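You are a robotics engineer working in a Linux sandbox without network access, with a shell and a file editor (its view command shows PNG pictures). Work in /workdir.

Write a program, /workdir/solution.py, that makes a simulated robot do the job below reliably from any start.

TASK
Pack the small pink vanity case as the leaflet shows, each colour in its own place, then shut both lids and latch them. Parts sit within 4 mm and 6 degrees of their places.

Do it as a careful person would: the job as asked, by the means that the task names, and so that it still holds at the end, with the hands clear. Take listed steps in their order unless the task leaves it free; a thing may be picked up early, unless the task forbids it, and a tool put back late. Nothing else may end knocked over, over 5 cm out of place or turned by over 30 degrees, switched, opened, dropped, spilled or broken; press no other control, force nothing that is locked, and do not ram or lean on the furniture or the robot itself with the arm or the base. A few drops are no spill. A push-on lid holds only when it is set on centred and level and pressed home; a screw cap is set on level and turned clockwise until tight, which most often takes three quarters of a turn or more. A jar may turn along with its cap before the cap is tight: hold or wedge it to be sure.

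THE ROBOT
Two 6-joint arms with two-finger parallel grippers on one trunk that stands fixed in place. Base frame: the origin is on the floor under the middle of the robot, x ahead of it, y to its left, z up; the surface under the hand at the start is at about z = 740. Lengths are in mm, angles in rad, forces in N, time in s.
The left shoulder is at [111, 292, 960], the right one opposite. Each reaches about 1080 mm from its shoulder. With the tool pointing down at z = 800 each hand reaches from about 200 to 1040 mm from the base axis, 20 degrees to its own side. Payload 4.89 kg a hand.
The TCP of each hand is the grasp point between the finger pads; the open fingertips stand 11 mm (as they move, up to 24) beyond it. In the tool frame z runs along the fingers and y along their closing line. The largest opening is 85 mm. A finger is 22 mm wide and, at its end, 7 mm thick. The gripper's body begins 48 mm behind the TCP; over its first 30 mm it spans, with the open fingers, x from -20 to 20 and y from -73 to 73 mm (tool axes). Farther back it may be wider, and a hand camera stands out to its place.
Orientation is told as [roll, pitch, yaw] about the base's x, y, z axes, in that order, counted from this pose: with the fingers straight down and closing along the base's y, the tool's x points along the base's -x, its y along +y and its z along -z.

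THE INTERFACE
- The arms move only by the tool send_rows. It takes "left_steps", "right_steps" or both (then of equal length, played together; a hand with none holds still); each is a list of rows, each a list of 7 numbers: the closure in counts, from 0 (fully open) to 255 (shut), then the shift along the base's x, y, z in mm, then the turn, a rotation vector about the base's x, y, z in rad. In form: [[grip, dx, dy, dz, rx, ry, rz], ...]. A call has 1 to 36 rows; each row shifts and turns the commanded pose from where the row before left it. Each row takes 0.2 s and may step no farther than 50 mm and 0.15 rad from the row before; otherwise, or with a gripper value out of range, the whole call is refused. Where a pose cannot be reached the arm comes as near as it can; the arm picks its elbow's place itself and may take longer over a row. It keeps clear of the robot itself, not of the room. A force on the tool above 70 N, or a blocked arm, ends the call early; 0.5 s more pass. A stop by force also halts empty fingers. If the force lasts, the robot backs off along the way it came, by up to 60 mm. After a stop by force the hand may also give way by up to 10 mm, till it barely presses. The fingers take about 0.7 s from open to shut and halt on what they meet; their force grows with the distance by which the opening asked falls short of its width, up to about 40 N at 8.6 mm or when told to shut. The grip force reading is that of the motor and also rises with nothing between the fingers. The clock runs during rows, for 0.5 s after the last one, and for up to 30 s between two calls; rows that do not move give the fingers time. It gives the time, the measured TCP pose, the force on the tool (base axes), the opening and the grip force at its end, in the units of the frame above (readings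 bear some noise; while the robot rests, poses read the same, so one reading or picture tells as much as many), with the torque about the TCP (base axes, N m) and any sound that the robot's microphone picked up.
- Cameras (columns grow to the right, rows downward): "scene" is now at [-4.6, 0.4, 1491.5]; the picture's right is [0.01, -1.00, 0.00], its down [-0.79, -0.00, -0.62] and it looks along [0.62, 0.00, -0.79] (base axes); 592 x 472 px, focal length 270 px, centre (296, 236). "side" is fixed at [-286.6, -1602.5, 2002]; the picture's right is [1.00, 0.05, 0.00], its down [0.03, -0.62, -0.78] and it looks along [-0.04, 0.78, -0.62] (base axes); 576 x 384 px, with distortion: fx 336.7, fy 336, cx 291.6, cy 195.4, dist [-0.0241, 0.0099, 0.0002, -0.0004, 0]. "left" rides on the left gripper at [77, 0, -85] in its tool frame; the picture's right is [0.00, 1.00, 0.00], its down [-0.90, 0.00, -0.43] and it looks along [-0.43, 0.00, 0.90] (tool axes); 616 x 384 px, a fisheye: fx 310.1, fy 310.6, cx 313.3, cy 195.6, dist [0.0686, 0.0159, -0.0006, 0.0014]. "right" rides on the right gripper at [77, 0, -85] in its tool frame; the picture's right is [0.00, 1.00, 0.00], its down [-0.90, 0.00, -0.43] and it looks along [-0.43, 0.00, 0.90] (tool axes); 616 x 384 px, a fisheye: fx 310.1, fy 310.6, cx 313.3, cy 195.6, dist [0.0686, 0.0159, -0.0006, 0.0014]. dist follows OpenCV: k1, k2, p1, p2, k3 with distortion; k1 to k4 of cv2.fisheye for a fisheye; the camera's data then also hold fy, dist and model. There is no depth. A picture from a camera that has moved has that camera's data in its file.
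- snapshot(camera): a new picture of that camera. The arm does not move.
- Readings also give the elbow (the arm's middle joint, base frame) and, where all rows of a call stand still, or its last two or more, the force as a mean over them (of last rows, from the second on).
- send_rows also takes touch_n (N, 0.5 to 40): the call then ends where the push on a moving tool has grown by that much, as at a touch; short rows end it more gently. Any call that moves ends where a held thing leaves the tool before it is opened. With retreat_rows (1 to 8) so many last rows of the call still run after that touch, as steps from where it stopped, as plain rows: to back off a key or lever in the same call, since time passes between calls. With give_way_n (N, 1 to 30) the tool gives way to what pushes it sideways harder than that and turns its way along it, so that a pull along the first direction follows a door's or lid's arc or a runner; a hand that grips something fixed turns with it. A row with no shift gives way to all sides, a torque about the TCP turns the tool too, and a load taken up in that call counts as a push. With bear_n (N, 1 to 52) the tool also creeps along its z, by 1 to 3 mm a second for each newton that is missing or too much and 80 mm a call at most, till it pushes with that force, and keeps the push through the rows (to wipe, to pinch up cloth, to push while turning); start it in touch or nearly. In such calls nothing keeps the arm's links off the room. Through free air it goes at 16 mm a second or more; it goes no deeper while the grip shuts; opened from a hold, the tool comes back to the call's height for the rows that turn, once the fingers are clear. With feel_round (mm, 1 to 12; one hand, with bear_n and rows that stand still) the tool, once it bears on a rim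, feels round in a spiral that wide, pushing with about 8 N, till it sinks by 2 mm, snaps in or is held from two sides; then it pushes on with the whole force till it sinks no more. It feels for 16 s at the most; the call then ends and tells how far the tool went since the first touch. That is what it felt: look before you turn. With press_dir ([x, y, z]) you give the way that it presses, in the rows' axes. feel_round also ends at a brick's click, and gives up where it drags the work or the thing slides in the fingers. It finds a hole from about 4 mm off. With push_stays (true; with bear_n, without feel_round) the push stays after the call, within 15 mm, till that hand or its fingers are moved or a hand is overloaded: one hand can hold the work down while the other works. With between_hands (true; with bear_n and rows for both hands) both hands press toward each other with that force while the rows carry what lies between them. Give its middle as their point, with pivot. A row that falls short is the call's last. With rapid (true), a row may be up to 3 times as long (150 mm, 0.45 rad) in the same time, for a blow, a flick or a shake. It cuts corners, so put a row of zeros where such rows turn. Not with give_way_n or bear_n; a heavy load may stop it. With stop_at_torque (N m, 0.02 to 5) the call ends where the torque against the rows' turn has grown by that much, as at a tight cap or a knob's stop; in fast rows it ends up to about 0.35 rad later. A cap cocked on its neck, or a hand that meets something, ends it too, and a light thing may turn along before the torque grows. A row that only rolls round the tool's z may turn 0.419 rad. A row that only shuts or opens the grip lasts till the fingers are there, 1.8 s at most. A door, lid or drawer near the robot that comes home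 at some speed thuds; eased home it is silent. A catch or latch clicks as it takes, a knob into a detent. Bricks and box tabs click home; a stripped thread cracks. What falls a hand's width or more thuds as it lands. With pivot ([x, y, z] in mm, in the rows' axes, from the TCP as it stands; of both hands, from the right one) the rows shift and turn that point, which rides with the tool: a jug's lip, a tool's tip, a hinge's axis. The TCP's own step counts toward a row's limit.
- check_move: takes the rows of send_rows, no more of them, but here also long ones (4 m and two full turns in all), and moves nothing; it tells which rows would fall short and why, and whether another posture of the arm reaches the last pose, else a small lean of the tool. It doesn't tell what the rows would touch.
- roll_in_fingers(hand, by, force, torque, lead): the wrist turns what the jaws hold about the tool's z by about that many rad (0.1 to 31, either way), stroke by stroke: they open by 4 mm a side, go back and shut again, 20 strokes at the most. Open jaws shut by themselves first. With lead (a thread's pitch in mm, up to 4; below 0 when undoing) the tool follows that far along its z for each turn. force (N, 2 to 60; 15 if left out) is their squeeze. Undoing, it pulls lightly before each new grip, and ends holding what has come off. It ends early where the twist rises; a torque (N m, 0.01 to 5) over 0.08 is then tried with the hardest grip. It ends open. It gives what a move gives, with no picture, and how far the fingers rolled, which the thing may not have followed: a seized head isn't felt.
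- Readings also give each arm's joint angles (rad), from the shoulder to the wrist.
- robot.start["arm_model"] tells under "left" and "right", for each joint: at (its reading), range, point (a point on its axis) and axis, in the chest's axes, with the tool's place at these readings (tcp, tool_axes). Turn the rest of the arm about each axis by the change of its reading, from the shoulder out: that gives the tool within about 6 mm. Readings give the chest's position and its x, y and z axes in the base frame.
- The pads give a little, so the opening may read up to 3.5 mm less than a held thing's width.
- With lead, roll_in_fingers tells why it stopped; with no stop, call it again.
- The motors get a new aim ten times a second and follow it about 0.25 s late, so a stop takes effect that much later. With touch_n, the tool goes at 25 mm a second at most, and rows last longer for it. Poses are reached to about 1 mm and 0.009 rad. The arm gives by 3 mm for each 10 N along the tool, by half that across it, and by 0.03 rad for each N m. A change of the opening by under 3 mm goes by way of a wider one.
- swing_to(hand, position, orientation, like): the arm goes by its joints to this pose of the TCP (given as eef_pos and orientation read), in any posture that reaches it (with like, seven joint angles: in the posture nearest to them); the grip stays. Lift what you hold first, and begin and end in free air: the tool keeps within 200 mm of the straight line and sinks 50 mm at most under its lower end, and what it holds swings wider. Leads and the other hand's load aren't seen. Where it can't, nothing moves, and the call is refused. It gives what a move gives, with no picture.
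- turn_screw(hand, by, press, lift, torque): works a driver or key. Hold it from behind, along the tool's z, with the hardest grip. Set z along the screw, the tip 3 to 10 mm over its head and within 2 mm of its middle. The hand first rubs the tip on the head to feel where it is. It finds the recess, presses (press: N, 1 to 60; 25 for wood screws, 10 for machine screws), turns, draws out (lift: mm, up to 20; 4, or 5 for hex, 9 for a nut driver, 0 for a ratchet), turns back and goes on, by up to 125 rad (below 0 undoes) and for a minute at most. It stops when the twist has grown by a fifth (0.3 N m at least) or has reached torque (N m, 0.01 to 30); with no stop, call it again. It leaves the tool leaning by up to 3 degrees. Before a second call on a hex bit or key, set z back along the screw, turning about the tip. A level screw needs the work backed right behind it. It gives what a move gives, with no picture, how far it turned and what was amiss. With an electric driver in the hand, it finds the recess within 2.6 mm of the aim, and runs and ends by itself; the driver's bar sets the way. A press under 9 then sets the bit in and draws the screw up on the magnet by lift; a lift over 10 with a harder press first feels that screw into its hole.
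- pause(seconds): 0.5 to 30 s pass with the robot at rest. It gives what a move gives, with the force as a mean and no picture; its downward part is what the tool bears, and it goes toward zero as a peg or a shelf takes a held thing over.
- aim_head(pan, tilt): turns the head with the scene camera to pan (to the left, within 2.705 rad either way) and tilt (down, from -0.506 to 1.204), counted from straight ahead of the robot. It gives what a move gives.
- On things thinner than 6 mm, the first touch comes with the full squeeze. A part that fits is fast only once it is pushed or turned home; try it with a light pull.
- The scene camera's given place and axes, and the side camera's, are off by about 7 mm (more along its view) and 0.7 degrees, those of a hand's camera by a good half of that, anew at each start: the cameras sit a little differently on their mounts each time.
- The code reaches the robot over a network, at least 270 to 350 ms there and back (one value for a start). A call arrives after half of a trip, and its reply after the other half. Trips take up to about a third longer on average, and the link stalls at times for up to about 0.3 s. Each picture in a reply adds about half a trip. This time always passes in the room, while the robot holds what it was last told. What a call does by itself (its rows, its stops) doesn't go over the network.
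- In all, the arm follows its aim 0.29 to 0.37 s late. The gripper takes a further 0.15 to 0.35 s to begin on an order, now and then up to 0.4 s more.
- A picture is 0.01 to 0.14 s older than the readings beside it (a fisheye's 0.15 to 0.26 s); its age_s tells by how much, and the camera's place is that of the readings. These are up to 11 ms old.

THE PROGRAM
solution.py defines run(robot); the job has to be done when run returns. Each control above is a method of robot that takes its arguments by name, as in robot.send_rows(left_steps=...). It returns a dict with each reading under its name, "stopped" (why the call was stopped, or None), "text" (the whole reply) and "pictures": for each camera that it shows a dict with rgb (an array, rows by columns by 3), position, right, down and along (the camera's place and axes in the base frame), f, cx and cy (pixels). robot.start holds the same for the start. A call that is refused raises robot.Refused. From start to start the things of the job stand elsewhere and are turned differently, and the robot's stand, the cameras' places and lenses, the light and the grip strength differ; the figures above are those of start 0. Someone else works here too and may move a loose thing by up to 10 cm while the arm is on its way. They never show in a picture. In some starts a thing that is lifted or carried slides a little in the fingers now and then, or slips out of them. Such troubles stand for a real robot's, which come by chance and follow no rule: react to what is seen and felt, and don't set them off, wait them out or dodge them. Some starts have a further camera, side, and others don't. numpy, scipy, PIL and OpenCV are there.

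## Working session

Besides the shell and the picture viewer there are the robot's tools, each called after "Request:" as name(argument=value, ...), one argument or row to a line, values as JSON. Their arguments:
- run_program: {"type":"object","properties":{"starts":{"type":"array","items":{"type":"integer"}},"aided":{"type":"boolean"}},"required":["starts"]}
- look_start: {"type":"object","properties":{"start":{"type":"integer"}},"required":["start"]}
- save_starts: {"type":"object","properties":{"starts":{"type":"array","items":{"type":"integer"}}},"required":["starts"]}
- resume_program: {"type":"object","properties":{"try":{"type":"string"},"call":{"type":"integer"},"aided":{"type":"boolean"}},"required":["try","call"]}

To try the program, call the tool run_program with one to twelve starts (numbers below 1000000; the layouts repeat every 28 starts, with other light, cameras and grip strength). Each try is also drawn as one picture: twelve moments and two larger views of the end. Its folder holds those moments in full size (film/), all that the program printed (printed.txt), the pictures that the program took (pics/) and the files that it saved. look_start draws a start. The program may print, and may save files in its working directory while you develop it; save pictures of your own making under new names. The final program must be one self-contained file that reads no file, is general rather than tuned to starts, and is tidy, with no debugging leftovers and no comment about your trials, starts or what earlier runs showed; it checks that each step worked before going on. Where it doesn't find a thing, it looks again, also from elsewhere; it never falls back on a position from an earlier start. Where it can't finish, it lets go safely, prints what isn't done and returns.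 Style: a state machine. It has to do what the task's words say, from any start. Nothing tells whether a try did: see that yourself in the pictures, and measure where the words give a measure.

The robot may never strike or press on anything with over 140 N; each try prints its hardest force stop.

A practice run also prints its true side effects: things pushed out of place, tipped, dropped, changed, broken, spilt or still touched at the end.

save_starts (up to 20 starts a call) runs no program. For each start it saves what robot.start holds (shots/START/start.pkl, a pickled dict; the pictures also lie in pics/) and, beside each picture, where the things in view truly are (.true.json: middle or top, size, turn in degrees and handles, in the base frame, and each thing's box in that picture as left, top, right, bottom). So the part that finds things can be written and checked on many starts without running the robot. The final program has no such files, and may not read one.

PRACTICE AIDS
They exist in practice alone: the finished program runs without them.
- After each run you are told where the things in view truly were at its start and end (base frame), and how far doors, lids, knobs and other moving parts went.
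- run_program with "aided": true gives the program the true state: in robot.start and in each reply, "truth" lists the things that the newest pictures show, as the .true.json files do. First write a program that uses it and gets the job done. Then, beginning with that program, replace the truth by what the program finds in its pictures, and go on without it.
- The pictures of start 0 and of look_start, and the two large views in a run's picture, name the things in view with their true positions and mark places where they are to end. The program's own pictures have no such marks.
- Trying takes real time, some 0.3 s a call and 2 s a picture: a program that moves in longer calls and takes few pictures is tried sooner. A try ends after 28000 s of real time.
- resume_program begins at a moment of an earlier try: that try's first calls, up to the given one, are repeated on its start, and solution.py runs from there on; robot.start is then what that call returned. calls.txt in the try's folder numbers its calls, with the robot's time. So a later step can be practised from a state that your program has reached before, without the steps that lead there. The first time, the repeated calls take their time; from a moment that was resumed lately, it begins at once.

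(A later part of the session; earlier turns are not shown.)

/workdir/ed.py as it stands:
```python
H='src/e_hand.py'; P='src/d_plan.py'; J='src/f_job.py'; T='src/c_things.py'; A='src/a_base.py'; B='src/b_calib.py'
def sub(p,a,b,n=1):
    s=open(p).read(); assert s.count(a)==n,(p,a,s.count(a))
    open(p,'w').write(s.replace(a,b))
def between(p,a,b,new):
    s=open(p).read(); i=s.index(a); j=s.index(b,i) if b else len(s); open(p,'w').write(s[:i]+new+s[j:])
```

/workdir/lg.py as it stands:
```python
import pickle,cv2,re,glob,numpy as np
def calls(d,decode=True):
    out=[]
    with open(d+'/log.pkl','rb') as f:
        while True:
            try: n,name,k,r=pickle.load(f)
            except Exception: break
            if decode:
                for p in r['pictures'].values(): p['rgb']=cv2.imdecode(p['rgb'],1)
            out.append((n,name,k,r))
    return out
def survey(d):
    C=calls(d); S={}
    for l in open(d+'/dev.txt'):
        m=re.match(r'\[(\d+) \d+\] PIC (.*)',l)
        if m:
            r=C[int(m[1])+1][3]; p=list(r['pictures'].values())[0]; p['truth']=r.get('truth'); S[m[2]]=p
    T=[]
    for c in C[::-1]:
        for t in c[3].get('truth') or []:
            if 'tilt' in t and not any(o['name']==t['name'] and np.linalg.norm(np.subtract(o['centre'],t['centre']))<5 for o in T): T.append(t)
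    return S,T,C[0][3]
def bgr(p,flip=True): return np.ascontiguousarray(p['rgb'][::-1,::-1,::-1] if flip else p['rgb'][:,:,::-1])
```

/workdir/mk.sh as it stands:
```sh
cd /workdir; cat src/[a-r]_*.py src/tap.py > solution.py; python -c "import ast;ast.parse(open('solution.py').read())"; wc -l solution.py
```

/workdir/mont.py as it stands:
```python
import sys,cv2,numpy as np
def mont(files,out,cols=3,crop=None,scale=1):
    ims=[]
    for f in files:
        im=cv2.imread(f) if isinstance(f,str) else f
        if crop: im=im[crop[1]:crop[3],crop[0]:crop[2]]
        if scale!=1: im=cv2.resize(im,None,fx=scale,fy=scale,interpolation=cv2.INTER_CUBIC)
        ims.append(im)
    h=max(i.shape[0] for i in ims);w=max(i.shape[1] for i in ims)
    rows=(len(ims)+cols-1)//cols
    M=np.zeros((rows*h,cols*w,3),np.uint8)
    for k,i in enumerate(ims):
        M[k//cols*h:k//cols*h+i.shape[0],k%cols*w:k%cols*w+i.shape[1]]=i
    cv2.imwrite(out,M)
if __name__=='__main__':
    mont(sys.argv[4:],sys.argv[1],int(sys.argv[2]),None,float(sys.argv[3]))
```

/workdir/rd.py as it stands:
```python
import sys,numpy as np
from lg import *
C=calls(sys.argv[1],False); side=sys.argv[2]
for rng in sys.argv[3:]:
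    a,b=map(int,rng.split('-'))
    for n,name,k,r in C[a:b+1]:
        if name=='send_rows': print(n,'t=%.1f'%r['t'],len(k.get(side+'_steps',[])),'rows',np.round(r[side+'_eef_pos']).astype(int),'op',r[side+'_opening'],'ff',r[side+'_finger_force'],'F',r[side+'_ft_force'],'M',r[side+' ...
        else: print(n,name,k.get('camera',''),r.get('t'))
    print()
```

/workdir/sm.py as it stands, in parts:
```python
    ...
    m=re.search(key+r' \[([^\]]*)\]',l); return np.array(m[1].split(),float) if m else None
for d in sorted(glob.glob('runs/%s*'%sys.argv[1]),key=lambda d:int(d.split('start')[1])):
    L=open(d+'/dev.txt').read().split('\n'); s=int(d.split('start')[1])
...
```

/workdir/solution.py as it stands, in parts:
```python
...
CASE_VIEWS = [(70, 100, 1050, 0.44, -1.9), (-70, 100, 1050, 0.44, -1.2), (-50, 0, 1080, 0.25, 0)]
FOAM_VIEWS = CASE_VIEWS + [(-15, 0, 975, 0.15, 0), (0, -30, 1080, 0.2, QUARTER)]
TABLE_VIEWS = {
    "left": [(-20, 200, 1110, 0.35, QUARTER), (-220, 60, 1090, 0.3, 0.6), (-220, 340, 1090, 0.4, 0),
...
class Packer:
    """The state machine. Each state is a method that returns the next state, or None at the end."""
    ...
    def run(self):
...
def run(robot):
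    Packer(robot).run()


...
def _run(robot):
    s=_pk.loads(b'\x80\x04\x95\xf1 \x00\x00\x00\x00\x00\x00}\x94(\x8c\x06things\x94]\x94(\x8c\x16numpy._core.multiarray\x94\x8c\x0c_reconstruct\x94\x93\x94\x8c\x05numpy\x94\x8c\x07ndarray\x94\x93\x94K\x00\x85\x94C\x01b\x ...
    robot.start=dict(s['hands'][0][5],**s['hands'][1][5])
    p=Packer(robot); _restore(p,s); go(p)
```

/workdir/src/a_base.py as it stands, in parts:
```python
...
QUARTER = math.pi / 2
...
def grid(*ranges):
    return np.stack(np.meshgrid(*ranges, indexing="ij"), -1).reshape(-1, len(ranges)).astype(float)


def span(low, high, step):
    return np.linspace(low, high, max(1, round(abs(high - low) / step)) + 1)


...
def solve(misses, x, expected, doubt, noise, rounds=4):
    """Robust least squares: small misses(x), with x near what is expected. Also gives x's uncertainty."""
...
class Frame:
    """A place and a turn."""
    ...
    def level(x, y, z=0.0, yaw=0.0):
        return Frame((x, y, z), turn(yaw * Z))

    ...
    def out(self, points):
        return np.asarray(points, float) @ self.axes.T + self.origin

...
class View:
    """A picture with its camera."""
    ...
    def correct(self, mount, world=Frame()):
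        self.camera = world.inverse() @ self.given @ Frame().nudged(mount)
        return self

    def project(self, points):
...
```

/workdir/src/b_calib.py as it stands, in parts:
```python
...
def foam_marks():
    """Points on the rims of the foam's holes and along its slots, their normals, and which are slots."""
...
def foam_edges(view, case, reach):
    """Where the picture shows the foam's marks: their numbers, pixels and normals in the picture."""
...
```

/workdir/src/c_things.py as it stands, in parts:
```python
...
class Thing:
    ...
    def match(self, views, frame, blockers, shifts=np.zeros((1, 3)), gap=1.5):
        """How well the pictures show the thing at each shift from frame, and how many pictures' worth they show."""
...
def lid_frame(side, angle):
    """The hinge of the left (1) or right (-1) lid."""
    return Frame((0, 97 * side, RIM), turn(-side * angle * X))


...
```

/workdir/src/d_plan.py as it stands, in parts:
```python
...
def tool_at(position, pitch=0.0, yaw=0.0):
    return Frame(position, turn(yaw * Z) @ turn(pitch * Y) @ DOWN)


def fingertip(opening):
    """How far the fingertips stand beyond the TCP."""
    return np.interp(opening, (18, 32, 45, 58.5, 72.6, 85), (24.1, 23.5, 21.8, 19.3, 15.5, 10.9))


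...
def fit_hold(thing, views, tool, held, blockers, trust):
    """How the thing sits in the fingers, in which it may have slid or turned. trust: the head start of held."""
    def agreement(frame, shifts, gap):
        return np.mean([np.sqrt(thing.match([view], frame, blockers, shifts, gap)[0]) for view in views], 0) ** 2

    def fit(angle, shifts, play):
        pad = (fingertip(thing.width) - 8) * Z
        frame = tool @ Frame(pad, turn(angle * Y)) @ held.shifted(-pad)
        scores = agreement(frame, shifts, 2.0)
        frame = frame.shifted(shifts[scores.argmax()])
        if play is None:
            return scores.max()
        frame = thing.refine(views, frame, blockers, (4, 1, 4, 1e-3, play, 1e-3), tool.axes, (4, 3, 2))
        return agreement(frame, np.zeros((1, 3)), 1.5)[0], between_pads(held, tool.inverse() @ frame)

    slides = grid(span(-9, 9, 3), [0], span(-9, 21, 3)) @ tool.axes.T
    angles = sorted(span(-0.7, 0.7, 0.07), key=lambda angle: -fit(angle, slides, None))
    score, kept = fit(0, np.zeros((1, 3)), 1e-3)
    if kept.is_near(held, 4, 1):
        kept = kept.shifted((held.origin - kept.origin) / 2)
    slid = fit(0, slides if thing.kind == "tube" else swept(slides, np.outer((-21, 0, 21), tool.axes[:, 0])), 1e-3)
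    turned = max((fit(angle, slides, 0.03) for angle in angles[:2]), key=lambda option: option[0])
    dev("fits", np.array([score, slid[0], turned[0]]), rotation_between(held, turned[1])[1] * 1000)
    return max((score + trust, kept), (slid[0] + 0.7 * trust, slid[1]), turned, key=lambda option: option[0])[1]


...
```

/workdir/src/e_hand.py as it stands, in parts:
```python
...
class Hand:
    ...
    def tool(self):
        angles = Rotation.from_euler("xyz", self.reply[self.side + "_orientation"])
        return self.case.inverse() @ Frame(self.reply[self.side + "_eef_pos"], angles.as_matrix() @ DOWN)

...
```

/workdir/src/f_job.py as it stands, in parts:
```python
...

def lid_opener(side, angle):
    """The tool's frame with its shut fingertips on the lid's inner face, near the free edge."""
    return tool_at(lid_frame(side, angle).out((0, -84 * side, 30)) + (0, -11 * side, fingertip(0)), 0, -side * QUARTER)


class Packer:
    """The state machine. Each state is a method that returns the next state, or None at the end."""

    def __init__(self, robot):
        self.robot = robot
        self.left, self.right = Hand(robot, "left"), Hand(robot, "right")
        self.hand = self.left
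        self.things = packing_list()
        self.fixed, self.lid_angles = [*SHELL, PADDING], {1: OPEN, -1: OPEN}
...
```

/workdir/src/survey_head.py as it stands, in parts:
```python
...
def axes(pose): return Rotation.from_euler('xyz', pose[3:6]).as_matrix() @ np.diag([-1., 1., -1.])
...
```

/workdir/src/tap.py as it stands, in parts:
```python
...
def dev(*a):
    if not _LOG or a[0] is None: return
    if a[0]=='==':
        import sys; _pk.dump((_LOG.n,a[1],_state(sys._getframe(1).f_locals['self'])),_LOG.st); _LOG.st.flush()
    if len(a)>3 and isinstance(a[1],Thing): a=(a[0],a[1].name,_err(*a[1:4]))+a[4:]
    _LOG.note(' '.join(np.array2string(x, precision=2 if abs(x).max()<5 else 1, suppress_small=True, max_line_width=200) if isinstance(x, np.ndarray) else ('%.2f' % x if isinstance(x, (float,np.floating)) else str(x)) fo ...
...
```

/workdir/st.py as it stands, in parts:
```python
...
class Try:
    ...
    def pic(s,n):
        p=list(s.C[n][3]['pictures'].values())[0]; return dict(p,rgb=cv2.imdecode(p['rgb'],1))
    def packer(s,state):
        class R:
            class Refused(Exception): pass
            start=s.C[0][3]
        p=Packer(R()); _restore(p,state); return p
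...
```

View /workdir/v/a.png

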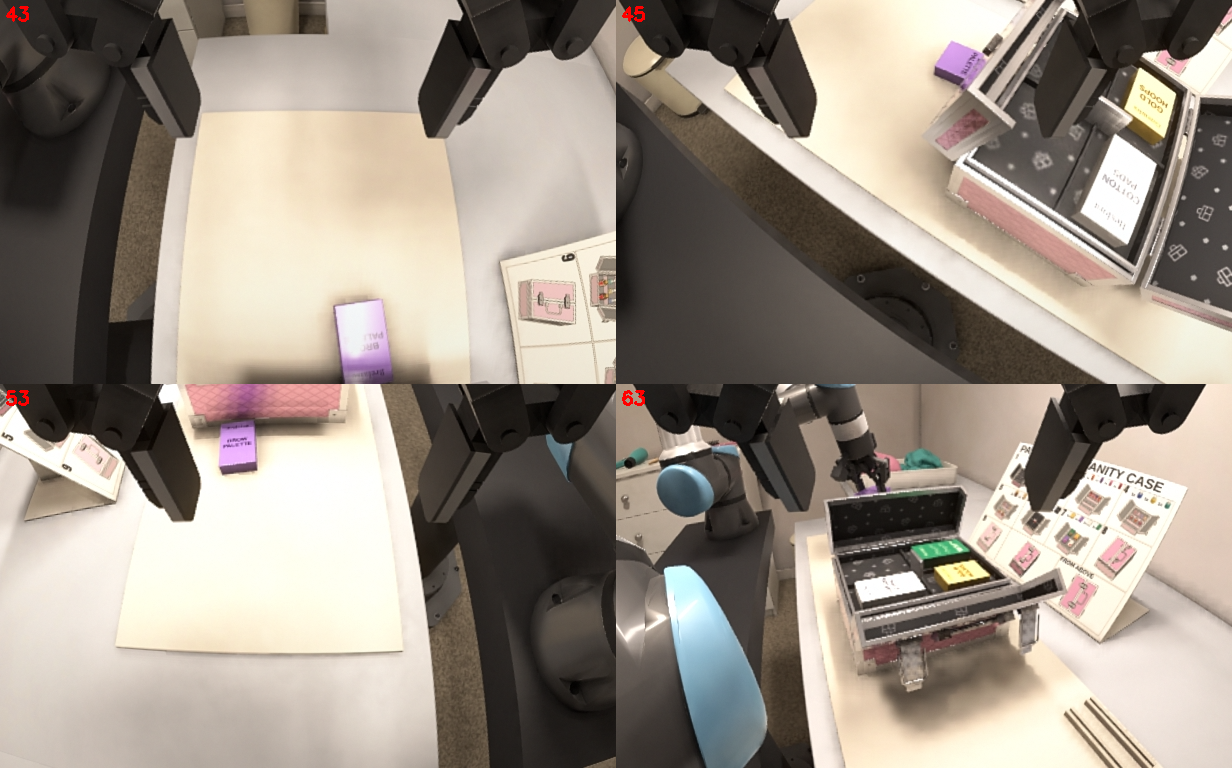

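```bash
cd /workdir && cat > tmp.py <<'E'
from ed import *
between(J,'def lid_opener','class Packer','''def lid_opener(side, angle):
    """The tool's frame with the side of its shut fingers on the rim of the lid's free edge."""
    edge = lid_frame(side, angle).out((0, -92 * side, 0))
    return tool_at(edge + (0, -11 * side, fingertip(0) - 12), 0, -side * QUARTER)


''')
sub(P,'''    slides = grid(span(-9, 9, 3), [0], span(-9, 21, 3)) @ tool.axes.T
''','''    views = [view for view in views if thing.match([view], tool @ held, blockers)[1]]
    if not views:
        return held
    slides = grid(span(-9, 9, 3), [0], span(-9, 21, 3)) @ tool.axes.T
''')
E
python tmp.py; sed -n '/== approach front div/,/== choose/p' runs/019_start59/dev.txt | grep -v "others\|STOP\|== seat" | cut -c1-150 | head -50;  python rd.py runs/019_start59 right 62-124 | grep -v "1 rows\|snapshot" | cut -c1-130
```

```text
[42 112] == approach front divider
[42 112] cpu 2.1
[45 118] hover front divider at [ 154.8 -321.2  775.5] ERR [ 3.8  0.8 -0.5] tilt 3.5/2 dyaw 1.3 0.44 [ 1.39  0.04 -0.29]
[46 124] == lift front divider
[47 125] grip 3.10 [-1.04 -0.23  0.11]
[48 128] == carry front divider
[50 135] == measure front divider
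[52 135] fits [0.19 0.19 0.54] -90.08
[52 135] nominal front divider at [-39.8   0.3 894.1] ERR [1.2 1.3 3.1] tilt 0.2/2 dyaw 0.3
[52 135] held front divider at [-39.9   0.2 886.7] ERR [ 1.1  1.2 -4.3] tilt 5.0/2 dyaw 0.3 [ 0.1 -0.   7.4] -90.08 2.70
[52 135] == carry front divider
[54 139] == measure front divider
[56 139] fits [0.54 0.54 0.19] 118.29
[56 139] nominal front divider at [-40.4   0.  895.4] ERR [ 0.6  1.  -4.6] tilt 0.2/7 dyaw 0.7
[56 139] held front divider at [-40.2   0.2 896. ] ERR [ 0.8  1.2 -4. ] tilt 0.2/7 dyaw 0.7 [-0.21  0.   -0.65] 0.13 2.70
[56 139] == enter front divider
[61 151] eased [-0.8  7.5  0. ]
[62 153] eased [-0.72  3.29 -0.  ]
[63 154] eased [-0.53  3.7  -0.  ]
[64 156] seat [0. 0. 0.] [ 1.1 -0.1 66.2]
[67 161] seat [0. 0. 0.] [-0.3 -0.2 65.7]
[68 163] == carry front divider
[70 166] == measure front divider
[72 166] fits [0.54 0.54 0.64] 108.92
[72 166] nominal front divider at [-40.7   0.4 895.8] ERR [ 0.3  0.4 -4.2] tilt 0.7/7 dyaw 0.9
[72 166] held front divider at [-40.9   0.1 900.2] ERR [0.1 0.1 0.2] tilt 6.9/7 dyaw 0.9 [ 0.86 -0.   -4.37] 108.92 2.70
[72 166] == carry front divider
[74 170] == measure front divider
[76 170] fits [0.19 0.19 0.19] -20.77
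[76 170] nominal front divider at [-40.3   0.7 895.5] ERR [0.7 0.7 0.5] tilt 0.7/1 dyaw 0.9
[76 170] held front divider at [-40.3   0.8 895.5] ERR [0.7 0.8 0.5] tilt 0.7/1 dyaw 0.9 [-0.03  0.    0.06] -0.11 2.70
[76 170] == enter front divider
[81 182] eased [ 1.  -7.2  0. ]
[82 183] eased [ 1.  -6.4  0. ]
[83 186] seat [0. 0. 0.] [ 0.6 -1.2 56.2]
[88 194] eased [ 0.6 -7.8  0. ]
[89 196] seat [0. 0. 0.] [-0.3 -0.7 54. ]
[94 204] eased [-0.1 -6.8 -0. ]
[95 206] eased [-0.08 -3.2  -0.  ]
[96 208] seat [0. 0. 0.] [ 0.2 -0.4 55.5]
[101 216] eased [-0.4 -6.2 -0. ]
[102 218] eased [ 0.73 -3.99  0.  ]
[103 221] seat [0.8 0.  0. ] [ 0.4 -0.7 54.4]
[104 223] == carry front divider
[106 225] == measure front divider
[108 225] fits [0.18 0.18 0.19] -30.01
[108 225] nominal front divider at [-40.6   0.3 895.2] ERR [0.4 0.3 0.2] tilt 0.5/0 dyaw 0.4
[108 225] held front divider at [-40.6   0.4 895.4] ERR [0.4 0.4 0.4] tilt 0.5/0 dyaw 0.4 [-0.04  0.   -0.13] -0.18 2.80
[108 225] == enter front divider
[113 237] eased [ 0.1 -6.5  0. ]
62 t=152.9 2 rows [543 -56 891] op 2.7 ff 38.5 F [-0.5, 3.7, -0.5] M [0.23, 0.04, 0.0]  []
63 t=154.4 2 rows [543 -56 891] op 2.7 ff 38.4 F [-1.0, 1.5, -0.7] M [0.11, 0.0, 0.0]  []
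65 t=158.1 4 rows [543 -56 892] op 2.7 ff 38.7 F [1.0, 0.2, 0.1] M [0.03, 0.03, 0.01]  []
68 t=163.1 4 rows [543 -55 893] op 2.7 ff 38.6 F [0.9, 0.3, -0.2] M [-0.03, -0.02, 0.02]  []
69 t=165.7 8 rows [536 -53 936] op 2.7 ff 39.1 F [-0.4, 0.6, 0.6] M [0.0, -0.01, -0.01]  []
70 check_move  None
73 t=169.7 4 rows [535 -55 930] op 2.7 ff 38.5 F [-0.3, -0.6, -0.9] M [-0.02, 0.02, 0.01]  []
74 check_move  None
77 t=174.5 8 rows [538 -57 886] op 2.7 ff 38.3 F [-0.3, -0.3, -0.1] M [0.04, 0.0, 0.0]  []
78 t=177.1 8 rows [542 -59 886] op 3.2 ff 38.5 F [1.1, -4.0, -0.5] M [-0.18, -0.08, -0.11]  []
79 t=178.5 2 rows [542 -59 886] op 2.8 ff 38.8 F [0.6, -6.5, 0.8] M [-0.18, -0.01, -0.05]  []
80 t=179.9 2 rows [542 -59 886] op 2.8 ff 38.2 F [0.9, -7.2, 1.9] M [-0.18, 0.01, -0.03]  []
81 t=181.6 3 rows [543 -59 886] op 2.8 ff 39.0 F [1.0, -6.4, 0.3] M [-0.2, -0.01, 0.02]  []
82 t=183.3 3 rows [543 -59 885] op 2.8 ff 38.6 F [-0.4, -0.1, -0.2] M [-0.01, -0.01, -0.01]  []
84 t=187.8 4 rows [543 -59 886] op 2.8 ff 38.3 F [-0.3, -2.1, -0.4] M [-0.11, 0.03, 0.01]  []
86 t=190.7 2 rows [543 -59 886] op 2.8 ff 38.5 F [-0.7, -5.0, 0.0] M [-0.22, -0.01, 0.01]  []
87 t=192.1 2 rows [542 -59 886] op 2.8 ff 39.0 F [0.5, -7.8, 1.0] M [-0.17, -0.04, -0.08]  []
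88 t=193.8 3 rows [542 -59 885] op 2.8 ff 38.6 F [-0.3, -1.3, 0.1] M [-0.05, -0.03, -0.01]  []
90 t=198.5 5 rows [542 -59 886] op 2.8 ff 38.8 F [0.1, -3.6, -1.4] M [-0.23, 0.02, -0.02]  []
93 t=202.5 2 rows [543 -59 886] op 2.8 ff 38.9 F [-0.1, -6.8, -0.2] M [-0.21, 0.02, 0.05]  []
94 t=204.3 3 rows [543 -59 886] op 2.8 ff 38.3 F [-0.1, -3.2, -1.1] M [-0.2, 0.03, 0.01]  []
95 t=205.8 2 rows [543 -59 885] op 2.8 ff 38.5 F [-0.7, -0.3, -0.9] M [-0.07, 0.0, 0.02]  []
97 t=210.5 4 rows [543 -59 885] op 2.8 ff 38.7 F [0.6, -0.4, 0.2] M [-0.02, 0.04, 0.0]  []
99 t=213.2 2 rows [544 -58 886] op 2.8 ff 38.4 F [0.1, -5.8, 0.5] M [-0.24, -0.02, -0.01]  []
101 t=216.3 3 rows [544 -59 885] op 2.8 ff 38.4 F [0.7, -4.0, 0.8] M [-0.15, 0.02, 0.0]  []
102 t=217.8 2 rows [544 -59 886] op 2.8 ff 38.6 F [0.0, 0.0, -0.2] M [-0.06, 0.02, 0.06]  []
104 t=222.7 5 rows [544 -59 885] op 2.8 ff 38.6 F [-0.3, -0.5, -0.8] M [-0.06, -0.03, 0.0]  []
105 t=225.4 8 rows [534 -56 930] op 2.8 ff 38.7 F [-0.6, 0.2, -1.3] M [0.02, -0.01, 0.0]  []
106 check_move  None
109 t=230.1 8 rows [539 -58 886] op 2.8 ff 38.5 F [-0.3, -0.1, 0.0] M [0.0, -0.01, 0.03]  []
110 t=232.7 8 rows [542 -59 886] op 2.8 ff 38.7 F [1.2, -0.9, -0.1] M [-0.04, -0.04, -0.02]  []
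111 t=234.2 2 rows [542 -59 886] op 2.8 ff 37.9 F [1.1, -3.1, 0.6] M [-0.06, 0.0, 0.0]  []
113 t=237.2 3 rows [542 -59 884] op 2.8 ff 38.8 F [0.8, -1.8, -0.2] M [0.0, -0.03, 0.01]  []
115 t=242.0 5 rows [542 -59 886] op 2.8 ff 38.5 F [-1.0, -0.4, -0.5] M [-0.03, 0.02, -0.04]  []
117 t=244.7 2 rows [542 -59 886] op 2.8 ff 38.8 F [-0.7, -3.4, 0.7] M [-0.09, -0.02, 0.05]  []
118 t=246.1 2 rows [543 -59 886] op 2.8 ff 38.7 F [-1.0, -3.6, 0.4] M [-0.08, 0.04, 0.1]  []
119 t=247.5 2 rows [543 -58 886] op 2.8 ff 38.8 F [-0.3, -3.1, -0.2] M [-0.05, 0.04, 0.07]  []
120 t=249.0 2 rows [543 -59 886] op 2.8 ff 38.3 F [-0.2, -0.4, -0.6] M [-0.09, 0.01, -0.01]  []
123 t=260.8 7 rows [543 -59 846] op 10.8 ff 0.0 F [-0.1, -0.2, 0.6] M [0.01, -0.01, 0.0]  []
124 t=262.9 5 rows [543 -59 916] op 10.8 ff 0.1 F [0.1, 0.3, 0.0] M [0.0, 0.02, -0.01]  []
```

```bash
cd /workdir && cat > dv.py <<'E'
import sys,re
from st import *
for d in sorted(sum((glob.glob('runs/%s*'%r) for r in sys.argv[1:]),[])):
    T=Try(d); L=open(d+'/dev.txt').read().split('\n'); out=''
    cur=None
    for l in L:
        m=re.match(r'\[(\d+) \d+\] == (\w+) (\w+) divider',l)
        if m:
            if m[2]=='lift': out+='\n   '+m[3][0]+':'
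            cur=m[2]; n0=int(m[1])
        elif '] == ' in l: cur=None
        elif cur=='seat' and '] seat' in l:
            n=int(l[1:].split()[0]); s=[x for x in T.S if x[0]==n0 and x[1]=='seat'][0]; p=T.packer(s[2]); h=p.right
            h.reply=T.C[n-1][3]; f=h.tool@p.held; e=np.array([f.out((a,0,-30)) for a in(-89,89)]); e=e[np.argsort(-e[:,1])]
            z=float(l.split('[')[-1].strip(']').split()[2]); M=T.C[n][3]['right_moment']
            out+=' (%+.1f %+.1f y%+.1f r%+.1f|%d)'%(e[0,0]-p.thing.place.origin[0],e[1,0]-p.thing.place.origin[0],e[:,1].mean(),e[0,2]-e[1,2],z)
    c=p.right.case; C=np.round(c.origin/50-[.66,.1,0])*50+[33,5,0]
    print(d[5:],'case err',(c.origin-C)[:2],'yaw*89 %.2f'%(c.yaw*89),out.replace('\n  ',' '))
E
OMP_NUM_THREADS=1 python dv.py 017 018 019
```

```text
017_start41 case err [-0.27  0.46] yaw*89 0.34   f: (+0.4 +0.4 y-0.6 r-0.1|0)  b: (-0.9 +0.3 y+0.2 r-1.6|88) (-0.2 -0.1 y-0.1 r-1.6|79) (+0.6 +0.5 y+1.0 r-0.8|75) (+0.3 -0.9 y+2.2 r-1.3|72) (-1.3 -2.3 y+1.2 r-2.0|65) (-2.4 -1.8 y+0.5 r-1.1|55) (-1.9 -1.3 y-0.5 r-0.2|28) (-0.3 -0.0 y+0.4 r-2.0|20) (-1.6 -1.4 y-0.0 r-2.5|21) (+2.8 +2.7 y-0.8 r-0.8|20) (+1.3 +2.5 y+1.6 r-1.6|20) (-1.3 -2.7 y+1.5 r-1.6|34) (-2.9 -2.7 y-0.5 r-0.0|20) (-2.4 -1.8 y-2.4 r+0.1|20) (-0.2 -0.9 y+0.0 r+1.1|16) (+0.4 -0.2 y+0.3 r-0.5|15) (+2.3 +3.0 y+0.1 r+0.2|30) (+0.7 -0.0 y+1.4 r+0.5|29) (-2.5 -1.8 y+1.8 r+0.9|30) (-0.4 -1.4 y-0.7 r-0.7|15) (-0.9 -0.3 y-1.1 r+0.5|15) (-0.3 -0.1 y-1.0 r+0.5|29) (+4.0 +4.2 y-0.3 r+0.5|29) (+1.7 +1.9 y+3.5 r+0.5|29) (-1.8 -3.0 y+3.3 r+0.5|29) (-3.6 -3.7 y-0.3 r-0.4|59) (-1.2 -1.4 y-4.0 r-0.4|60) (+71.4 +71.1 y-321.9 r-0.4|5)  b: (+0.2 +0.2 y+0.2 r+0.7|88) (+0.2 +0.4 y-0.6 r-0.5|52) (+2.1 +2.7 y-0.3 r+0.4|77) (+0.6 +1.2 y+0.9 r-0.2|73) (-1.3 -0.7 y+0.8 r-0.9|69) (-1.0 -1.2 y-1.5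 r-1.3|65) (-0.7 -0.9 y-1.7 r-0.4|59) (+0.8 -0.2 y-0.3 r-0.9|52) (-0.2 +0.1 y+0.1 r-0.0|32) (+1.5 +1.7 y-0.1 r-1.8|22) (+0.7 +0.9 y+2.1 r-1.3|35) (-1.0 -0.7 y+2.1 r+0.3|35) (-2.7 -2.4 y+0.2 r+0.3|21) (-1.5 -1.8 y-1.4 r+0.3|21) (-0.1 -0.7 y+0.1 r-0.3|16) (-1.1 -0.2 y-0.4 r-0.9|16) (+2.0 +2.7 y+0.8 r-1.2|29) (+0.6 +1.2 y+1.5 r+0.4|16) (-0.4 -1.0 y+0.3 r-2.1|29) (-0.7 -1.3 y+0.4 r+0.6|16) (-0.6 +0.3 y+0.1 r+0.9|30) (+1.1 +0.5 y-0.6 r-0.5|29) (+4.1 +3.5 y+0.1 r-0.5|29) (+1.4 +2.3 y+3.4 r+0.6|30) (-2.0 -2.3 y+3.8 r+0.4|30) (-3.4 -3.7 y+0.7 r+0.2|30) (-1.4 -1.9 y-3.0 r-1.2|30) (+72.0 +71.7 y-322.2 r-1.2|0)  b: (-0.1 +0.2 y+0.3 r+1.4|0)
017_start44 case err [-0.2   0.23] yaw*89 -0.04   f: (-0.4 -1.0 y-0.0 r-0.4|0)  b: (-0.4 +0.3 y-0.4 r+1.1|0)
018_start42 case err [-0.45 -0.32] yaw*89 -0.00   f: (+0.2 +0.2 y-0.9 r-0.2|0)  b: (+0.5 +0.2 y+0.0 r-0.1|0)
018_start43 case err [0.28 0.19] yaw*89 -0.08   f: (-0.1 -0.2 y-1.0 r+0.1|17) (-0.3 +0.5 y-0.4 r+0.1|0)  b: (-0.1 +0.3 y-0.5 r-0.1|0)
018_start45 case err [-0.16  0.17] yaw*89 0.05   f: (-0.5 -0.5 y+0.1 r-0.1|0)  b: (+0.4 +0.5 y-0.7 r-1.9|0)
018_start47 case err [-0.53 -0.16] yaw*89 0.48   f: (+1.0 +0.2 y-0.0 r+0.7|6)  b: (-0.8 +0.1 y-0.1 r-1.2|53) (-0.6 -0.1 y+0.1 r+1.8|52) (+1.3 +1.0 y-0.2 r-1.2|39) (+0.4 +1.3 y+0.6 r+0.4|51) (-0.5 -1.4 y+1.2 r-0.0|45) (-1.9 -1.4 y-0.1 r+1.2|51) (-0.4 -1.6 y-0.9 r-1.7|-2)
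018_start48 case err [-0.05  0.07] yaw*89 0.19   f: (+1.2 +0.2 y-0.6 r-0.2|0)  b: (-0.4 -0.2 y-0.0 r+0.2|0)
018_start49 case err [-0.61 -0.15] yaw*89 0.08   f: (+0.3 -1.1 y-0.4 r+0.2|0)  b: (-0.3 -0.1 y-0.3 r-0.9|0)
019_start50 case err [0.48 0.15] yaw*89 0.02   f: (+0.5 -0.5 y-0.3 r+0.1|3)  b: (-0.1 -0.5 y-0.5 r-0.4|0)
019_start51 case err [0.03 0.26] yaw*89 -0.07   f: (+0.6 -0.3 y+0.1 r-0.8|0)  b: (+0.3 +0.1 y+0.1 r-0.7|-1)
019_start52 case err [-0.05  0.02] yaw*89 0.04   f: (+0.0 -0.4 y+0.0 r+0.2|0)  b: (-0.1 -0.2 y-0.2 r-0.3|1)
019_start53 case err [ 0.23 -0.08] yaw*89 0.31   f: (+0.8 -0.2 y+0.0 r+0.9|0)  b: (-0.1 +0.6 y+0.3 r-0.0|0)
019_start54 case err [-0.21 -0.19] yaw*89 0.42   f: (+0.2 -0.4 y-0.2 r+0.2|0)  b: (+71.5 +69.7 y-322.9 r-3.8|8)  b: (-0.6 -0.2 y-0.4 r+1.3|0)
019_start55 case err [0.24 0.04] yaw*89 -0.12   f: (-0.2 -0.6 y-0.5 r+0.0|0)  b: (+0.7 +0.1 y+0.2 r+0.2|0)
019_start56 case err [ 0.31 -0.23] yaw*89 0.12   f: (+0.2 -0.9 y-0.4 r-0.3|0)  b: (+0.4 +0.2 y+0.3 r-0.6|0)
019_start57 case err [-0.5   0.36] yaw*89 0.14   f: (+0.5 -0.4 y-0.3 r-0.0|0)  b: (+0.2 -0.4 y-0.3 r-1.3|0)
019_start58 case err [0.01 0.37] yaw*89 0.05   f: (+0.6 +0.2 y+0.0 r+0.0|0)  b: (-0.6 -1.4 y-0.4 r-1.0|-1)  b: (+0.0 -0.8 y-0.5 r-2.4|-2)
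019_start59 case err [-0.19 -0.45] yaw*89 -0.64   f: (+0.9 +0.3 y-0.3 r+0.1|66) (-0.1 -0.8 y-0.1 r-1.1|65) (-0.2 +0.0 y-0.9 r-1.4|56) (-0.7 -0.6 y-0.6 r-0.4|54) (+1.1 -0.4 y-0.5 r-1.4|55) (+0.5 +0.9 y-0.4 r-1.4|54) (-0.9 -1.2 y-0.7 r-1.8|54) (+0.4 +0.5 y-0.6 r-2.1|0)  b: (+0.6 -1.0 y-0.0 r-0.4|53) (-0.5 -0.1 y+0.1 r-0.8|0)
019_start60 case err [-0.4   0.33] yaw*89 -0.77   f: (+0.5 +0.1 y-0.6 r-0.1|1)  b: (+0.5 +0.1 y+0.4 r+0.4|48) (-0.4 -0.4 y+0.1 r-0.3|57) (-0.1 -0.6 y+0.2 r+0.1|46) (+1.6 +1.1 y+0.4 r-1.1|47) (-0.1 -1.1 y-0.1 r-3.1|57) (+0.4 +0.7 y+0.4 r-0.6|41) (-0.0 -1.0 y+0.4 r-0.4|-1)
019_start61 case err [-0.3  -0.66] yaw*89 -0.04   f: (+0.5 -0.1 y-0.1 r-0.7|0)  b: (-0.0 -0.6 y+0.4 r-0.8|1)
```

```bash
cd /workdir && for d in runs/01[789]*; do echo -n "${d:5} "; grep -h "calib \[" $d/dev.txt | sed 's/.*calib \[[^]]*\]//' | awk '{printf "%s ", $0}' | sed 's/  */ /g'; echo; done; cat tc2.py | head -40
```

```text
017_start41  2.66 [-0.1 -2.5 -6.9 -7.1 -8.1 1.3] [255, 252, 256, 259, 257] 0.54 3.77 [ 1.3 -0.5 0.7 -10.3 2.9 1.9] [234, 241, 252, 255, 258] 0.55 
017_start44  2.62 [ 1.9 -4.2 2.7 2.8 9.4 3. ] [254, 237, 256, 251, 254] 0.53 -0.48 [-2. -1.2 3. 2.2 10.9 -1.6] [249, 259, 254, 244, 259] 0.54 
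018_start42  0.44 [-0.7 -1.2 -2.4 -5.8 -0.4 1.5] [248, 259, 253, 255, 256] 0.53 -0.00 [ 3.3 0.19 -1.57 -2.77 -4.92 0.27] [234, 227, 250, 249, 256] 0.55 
018_start43  0.57 [-0.1 1.1 2.3 -5.8 1.6 2.1] [248, 256, 250, 252, 257] 0.54 -0.93 [-3.4 -1.4 1.3 -9.8 7.9 -2.1] [246, 246, 256, 247, 258] 0.53 
018_start45  1.43 [ 2.2 1.5 6.9 -3.1 7.4 -2. ] [254, 257, 256, 263, 258] 0.51 0.54 [-0. -3.2 2.2 -1.2 5.1 -0.2] [248, 258, 257, 264, 258] 0.53 
018_start47  0.19 [-0. -1.3 -4.2 -4.1 5.7 0.8] [256, 241, 254, 251, 255] 0.54 5.36 [-4.8 1.8 5.4 -4.7 5. -0.3] [249, 260, 258, 247, 264] 0.53 
018_start48  0.84 [ 0.6 -2.4 4.2 -1.2 -9.2 -2. ] [252, 248, 254, 260, 259] 0.54 2.11 [ -0.4 -2.4 -13. -4. 1.6 4.5] [236, 252, 254, 260, 260] 0.55 
018_start49  -1.03 [ 0.5 -4.4 5.2 -0.1 2.5 -1.2] [256, 260, 258, 248, 258] 0.53 0.88 [ 1.7 -5.9 -5.3 -12.2 -1. 0. ] [236, 235, 253, 248, 261] 0.55 
019_start50  4.01 [-3.2 3.8 4.2 -5.8 10.5 0.6] [253, 247, 253, 250, 256] 0.54 0.22 [ 0.6 -0.3 0.5 -9. -1.6 -1.5] [243, 249, 251, 254, 258] 0.54 
019_start51  -0.20 [-0.8 4.8 7.5 -4.2 5.9 0.6] [266, 254, 257, 262, 258] 0.51 -0.82 [-3.42 1.08 2.84 3.76 -1.87 -0.55] [252, 260, 258, 256, 260] 0.52 
019_start52  -3.32 [-3.63 2.34 -4.85 3.68 -2.82 -1.33] [253, 248, 250, 259, 255] 0.55 0.48 [ 3.6 -1.6 -11.6 2.1 -0.2 -0.3] [236, 235, 250, 257, 257] 0.56 
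019_start53  -3.00 [-0.3 -1.7 -2.9 -7.1 -1.4 -1.2] [254, 249, 256, 257, 255] 0.54 3.48 [ -2.1 -1.7 -11. 3.9 1.7 0.1] [251, 253, 252, 256, 259] 0.54 
019_start54  3.32 [ 4.14 -0.63 0.4 -2.91 4.34 1.89] [230, 227, 251, 248, 252] 0.55 4.74 [ 0.8 -4.5 6.4 -4.2 1.5 3.2] [225, 244, 253, 257, 258] 0.55 
019_start55  0.62 [ 5.4 2.2 -3.3 -5.2 1.4 0.1] [249, 247, 252, 259, 254] 0.54 -1.38 [-4.49 0.03 3.52 -1.14 2.74 0.71] [249, 254, 252, 257, 260] 0.53 
019_start56  3.59 [ 5. 4.5 -3. 8.8 3.6 1.1] [256, 253, 253, 264, 258] 0.53 1.40 [-1.4 -3.6 -1.3 -8.8 7.9 0.7] [231, 230, 247, 243, 257] 0.56 
019_start57  -2.10 [ 1.54 -2.66 2.84 -4.59 2.97 0.13] [251, 259, 255, 257, 259] 0.52 1.54 [-0.1 -6.7 -5.7 -4.8 -2.7 0.1] [235, 242, 250, 251, 255] 0.56 
019_start58  -1.36 [ 5.1 -2.7 -1.4 0.7 -0.1 -1.2] [254, 261, 255, 262, 258] 0.53 0.53 [-1. 1.3 1. -4.9 7.6 -0.3] [237, 241, 247, 254, 258] 0.54 
019_start59  -1.89 [-1.3 -7.6 6.8 3.2 -1.1 0. ] [240, 240, 248, 250, 255] 0.55 -7.17 [ 0. -0.9 2.9 -6.9 -3.3 -1.4] [248, 259, 259, 264, 263] 0.53 
019_start60  -3.70 [-0.4 0.8 -5.6 -6.1 1.9 -2.1] [262, 246, 254, 262, 254] 0.53 -8.65 [-0.1 -0.8 2.6 -6.9 8.8 -5.6] [248, 234, 256, 264, 263] 0.55 
019_start61  0.55 [-2.61 -4.69 -0.34 3.15 -4.09 -0.85] [265, 260, 259, 263, 258] 0.51 -0.49 [ 0.46 -0.06 0.05 -2.89 2.38 -0.93] [228, 241, 251, 249, 257] 0.56 
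from ld import *
cal=pickle.load(open('cal0.pkl','rb'))
P=foam_marks()[0];out={}
for s in range(28,40):
    S,T,st=survey(f'runs/014_start{s}');out[s]={}
    for h,(o,yaw,m) in cal[s].items():
        V=[View(S[f'cal{h[0].upper()}{i}']).correct(m) for i in range(4)]
        E=[foam_edges(v,Frame.level(*o,yaw),2) for v in V]
        def mis(v,e,c,m): return ((v.correct(m).project(Frame.level(*c).out(P[e[0]]))-e[1])*e[2]).sum(1)
        x,sd=solve(lambda x:np.concatenate([mis(v,e,[*x[:3],0],x[3:]) for v,e in zip(V,E)]),np.r_[o,m],np.r_[o,np.zeros(6)],np.r_[9,9,.01,8,8,8,.02,.02,.02],.3,3)
        out[s][h]=(np.r_[x[:2],0],0,x[3:])
pickle.dump(out,open('cal.pkl','wb'))
```

```bash
cd /workdir && cat > tc3.py <<'E'
from st import *
P=foam_marks()[0]; out={}
for d in sorted(glob.glob('runs/01[789]*')):
    T=Try(d); p=T.packer([s for s in T.S if s[1]=='choose'][0][2])
    for h in (p.left,p.right):
        ns=[c[0] for c in T.C if c[1]=='snapshot' and c[2]['camera']==h.side][:5]
        V=[View(T.pic(n)).correct(h.mount) for n in ns]
        E=[foam_edges(v,h.case,1.75) for v in V]
        def mis(v,e,c,m): return ((v.correct(m).project(Frame.level(*c).out(P[e[0]]))-e[1])*e[2]).sum(1)
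        m0=h.mount*[1,1,1,1,1,0]; x0=np.r_[h.case.origin,0]
        per=np.array([solve(lambda x:mis(v,e,x,m0),x0,x0,np.r_[9,9,9,.1],.3,3)[0]-x0 for v,e in zip(V,E)])
        x,sd=solve(lambda x:np.concatenate([mis(v,e,x[:4],x[4:]) for v,e in zip(V,E)]),np.r_[x0,h.mount],np.r_[x0,np.zeros(6)],np.r_[50,50,.05,1,8,8,8,.02,.02,.02],.3,3)
        print(d[9:],h.side[0],'yaw %5.1f'%(h.case.yaw*1e3),'free %5.1f roll %5.1f'%(x[3]*1e3,x[9]*1e3),'per-view yaw',np.round(per[:,3]*1e3,1),'xy sd',per[:,:3].std(0).round(2))
        for v in V: v.rgb=v.grey=None
        out[d,h.side]=([(v.given.origin,v.given.axes,v.focal,v.centre,v.fisheye) for v in V],E,x0,h.mount)
pickle.dump(out,open('cal3.pkl','wb'))
E
OMP_NUM_THREADS=1 python tc3.py
```

```text
start41 l yaw   2.7 free   0.2 roll   3.8 per-view yaw [4.3 4.4 3.6 4.3 3.2] xy sd [0.06 0.03 0.33]
start41 r yaw   3.8 free  -1.3 roll   6.9 per-view yaw [5.4 5.4 5.5 5.7 6.1] xy sd [0.1  0.16 0.19]
start44 l yaw   2.6 free  -2.8 roll   8.5 per-view yaw [6.8 6.3 5.5 5.6 5.5] xy sd [0.14 0.22 0.17]
start44 r yaw  -0.5 free   3.0 roll  -4.9 per-view yaw [-2.8 -2.2 -2.2 -1.9 -1.5] xy sd [0.06 0.06 0.24]
start42 l yaw   0.4 free  -2.0 roll   3.9 per-view yaw [3.4 2.7 2.1 1.2 1.5] xy sd [0.12 0.11 0.17]
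start42 r yaw  -0.0 free  -0.8 roll   1.1 per-view yaw [-0.5 -0.9  0.8  0.6  0.4] xy sd [0.08 0.12 0.24]
start43 l yaw   0.6 free  -3.0 roll   5.6 per-view yaw [3.4 2.3 2.3 3.  2.6] xy sd [0.12 0.14 0.18]
start43 r yaw  -0.9 free   2.8 roll  -5.8 per-view yaw [-3.5 -3.4 -2.6 -3.3 -2.5] xy sd [0.11 0.15 0.07]
start45 l yaw   1.4 free   4.3 roll  -4.8 per-view yaw [ 0.  -0.3 -1.  -0.5 -0.8] xy sd [0.11 0.13 0.17]
start45 r yaw   0.5 free   1.0 roll  -0.7 per-view yaw [ 0.6 -0.5  0.   0.2  1.1] xy sd [0.07 0.06 0.19]
start47 l yaw   0.2 free  -0.9 roll   2.0 per-view yaw [1.6 1.8 1.  1.1 0. ] xy sd [0.09 0.22 0.11]
start47 r yaw   5.4 free   6.0 roll  -0.9 per-view yaw [3.8 5.  5.5 5.  5.8] xy sd [0.07 0.07 0.26]
start48 l yaw   0.8 free   3.8 roll  -4.9 per-view yaw [-0.1 -0.8 -1.6 -1.2 -1.2] xy sd [0.1  0.13 0.29]
start48 r yaw   2.1 free  -5.9 roll  12.3 per-view yaw [6.2 5.3 6.3 6.8 7.4] xy sd [0.14 0.21 0.24]
start49 l yaw  -1.0 free   1.3 roll  -3.4 per-view yaw [-1.6 -3.  -1.1 -2.6 -2.3] xy sd [0.09 0.11 0.13]
start49 r yaw   0.9 free   1.0 roll  -0.1 per-view yaw [0.6 0.6 0.6 1.1 1.4] xy sd [0.03 0.09 0.3 ]
start50 l yaw   4.0 free   3.5 roll   1.2 per-view yaw [5.4 4.1 4.2 5.  4.3] xy sd [0.06 0.06 0.25]
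start50 r yaw   0.2 free   2.9 roll  -4.1 per-view yaw [-1.6 -1.6 -1.4 -1.5 -0.5] xy sd [0.11 0.14 0.13]
start51 l yaw  -0.2 free  -0.9 roll   1.3 per-view yaw [ 0.9 -0.2 -0.3  0.6  0.6] xy sd [0.03 0.11 0.22]
start51 r yaw  -0.8 free   0.1 roll  -1.5 per-view yaw [-1.9 -2.1 -0.5 -1.3 -1.7] xy sd [0.08 0.08 0.16]
start52 l yaw  -3.3 free  -0.4 roll  -4.2 per-view yaw [-3.1 -4.8 -5.  -4.9 -5. ] xy sd [0.09 0.13 0.21]
start52 r yaw   0.5 free   0.9 roll  -0.8 per-view yaw [-1.  -1.   0.5  0.7  0.3] xy sd [0.03 0.06 0.32]
start53 l yaw  -3.0 free  -0.9 roll  -3.2 per-view yaw [-3.3 -4.5 -4.1 -4.  -4.6] xy sd [0.05 0.08 0.19]
start53 r yaw   3.5 free   3.4 roll   0.1 per-view yaw [2.1 3.6 3.7 3.6 4.3] xy sd [0.11 0.08 0.22]
start54 l yaw   3.3 free  -1.4 roll   6.6 per-view yaw [4.8 6.  5.5 5.1 5. ] xy sd [0.14 0.1  0.24]
start54 r yaw   4.7 free  -2.1 roll  10.1 per-view yaw [7.2 7.4 8.4 7.8 8.6] xy sd [0.13 0.19 0.19]
start55 l yaw   0.6 free   0.5 roll   0.2 per-view yaw [1.3 1.9 1.2 0.5 0.4] xy sd [0.15 0.07 0.18]
start55 r yaw  -1.4 free  -2.1 roll   1.4 per-view yaw [-1.4 -1.7 -0.4 -0.5 -0.2] xy sd [0.13 0.13 0.17]
start56 l yaw   3.6 free   1.7 roll   2.9 per-view yaw [4.9 4.2 4.7 4.8 4.8] xy sd [0.15 0.12 0.09]
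start56 r yaw   1.4 free   0.0 roll   2.1 per-view yaw [1.9 1.2 2.3 2.  2.6] xy sd [0.16 0.12 0.38]
start57 l yaw  -2.1 free  -2.4 roll   0.4 per-view yaw [-0.6 -1.8 -2.  -2.  -3. ] xy sd [0.04 0.06 0.28]
start57 r yaw   1.5 free   1.3 roll   0.3 per-view yaw [ 1.1 -0.1  1.8  1.9  2.3] xy sd [0.11 0.15 0.3 ]
start58 l yaw  -1.4 free   0.4 roll  -2.9 per-view yaw [-1.5 -2.2 -2.6 -2.6 -3. ] xy sd [0.12 0.04 0.26]
start58 r yaw   0.5 free   1.5 roll  -1.2 per-view yaw [-0.3 -0.1  0.1  0.3  1. ] xy sd [0.04 0.05 0.23]
start59 l yaw  -1.9 free  -2.5 roll   0.7 per-view yaw [-0.8 -1.1 -1.5 -2.  -2.2] xy sd [0.2  0.12 0.28]
start59 r yaw  -7.2 free  -5.3 roll  -3.2 per-view yaw [-9.1 -9.1 -8.6 -8.5 -8.1] xy sd [0.08 0.05 0.18]
start60 l yaw  -3.7 free   0.0 roll  -5.9 per-view yaw [-5.4 -5.6 -5.7 -5.8 -6.8] xy sd [0.13 0.13 0.34]
start60 r yaw  -8.7 free   2.3 roll -16.4 per-view yaw [-14.7 -14.  -14.9 -14.  -13.5] xy sd [0.19 0.25 0.32]
start61 l yaw   0.5 free   1.4 roll  -1.7 per-view yaw [ 0.2  0.7 -0.4 -0.4 -1.6] xy sd [0.04 0.04 0.35]
start61 r yaw  -0.5 free   2.5 roll  -3.9 per-view yaw [-1.8 -1.4 -1.1 -1.7 -0.9] xy sd [0.04 0.07 0.4 ]
```

```bash
cd /workdir && cat > tmp.py <<'E'
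from ed import *
sub(J,'''FOAM_VIEWS = CASE_VIEWS + [(-15, 0, 975, 0.15, 0), (0, -30, 1080, 0.2, QUARTER)]
''','''FOAM_VIEWS = CASE_VIEWS + [(-15, 0, 975, 0.15, 0), (-30, -140, 1070, 0.05, 0), (-30, 160, 1070, 0.05, 0),
                           (0, -30, 1080, 0.2, QUARTER)]
''')
E
python tmp.py; sh mk.sh; cat >> solution.py <<'E'
def _run(robot):
    p=Packer(robot); p.survey=lambda poses:None; p.choose=lambda:None; p.run()
E
```

```text
1676 solution.py
```

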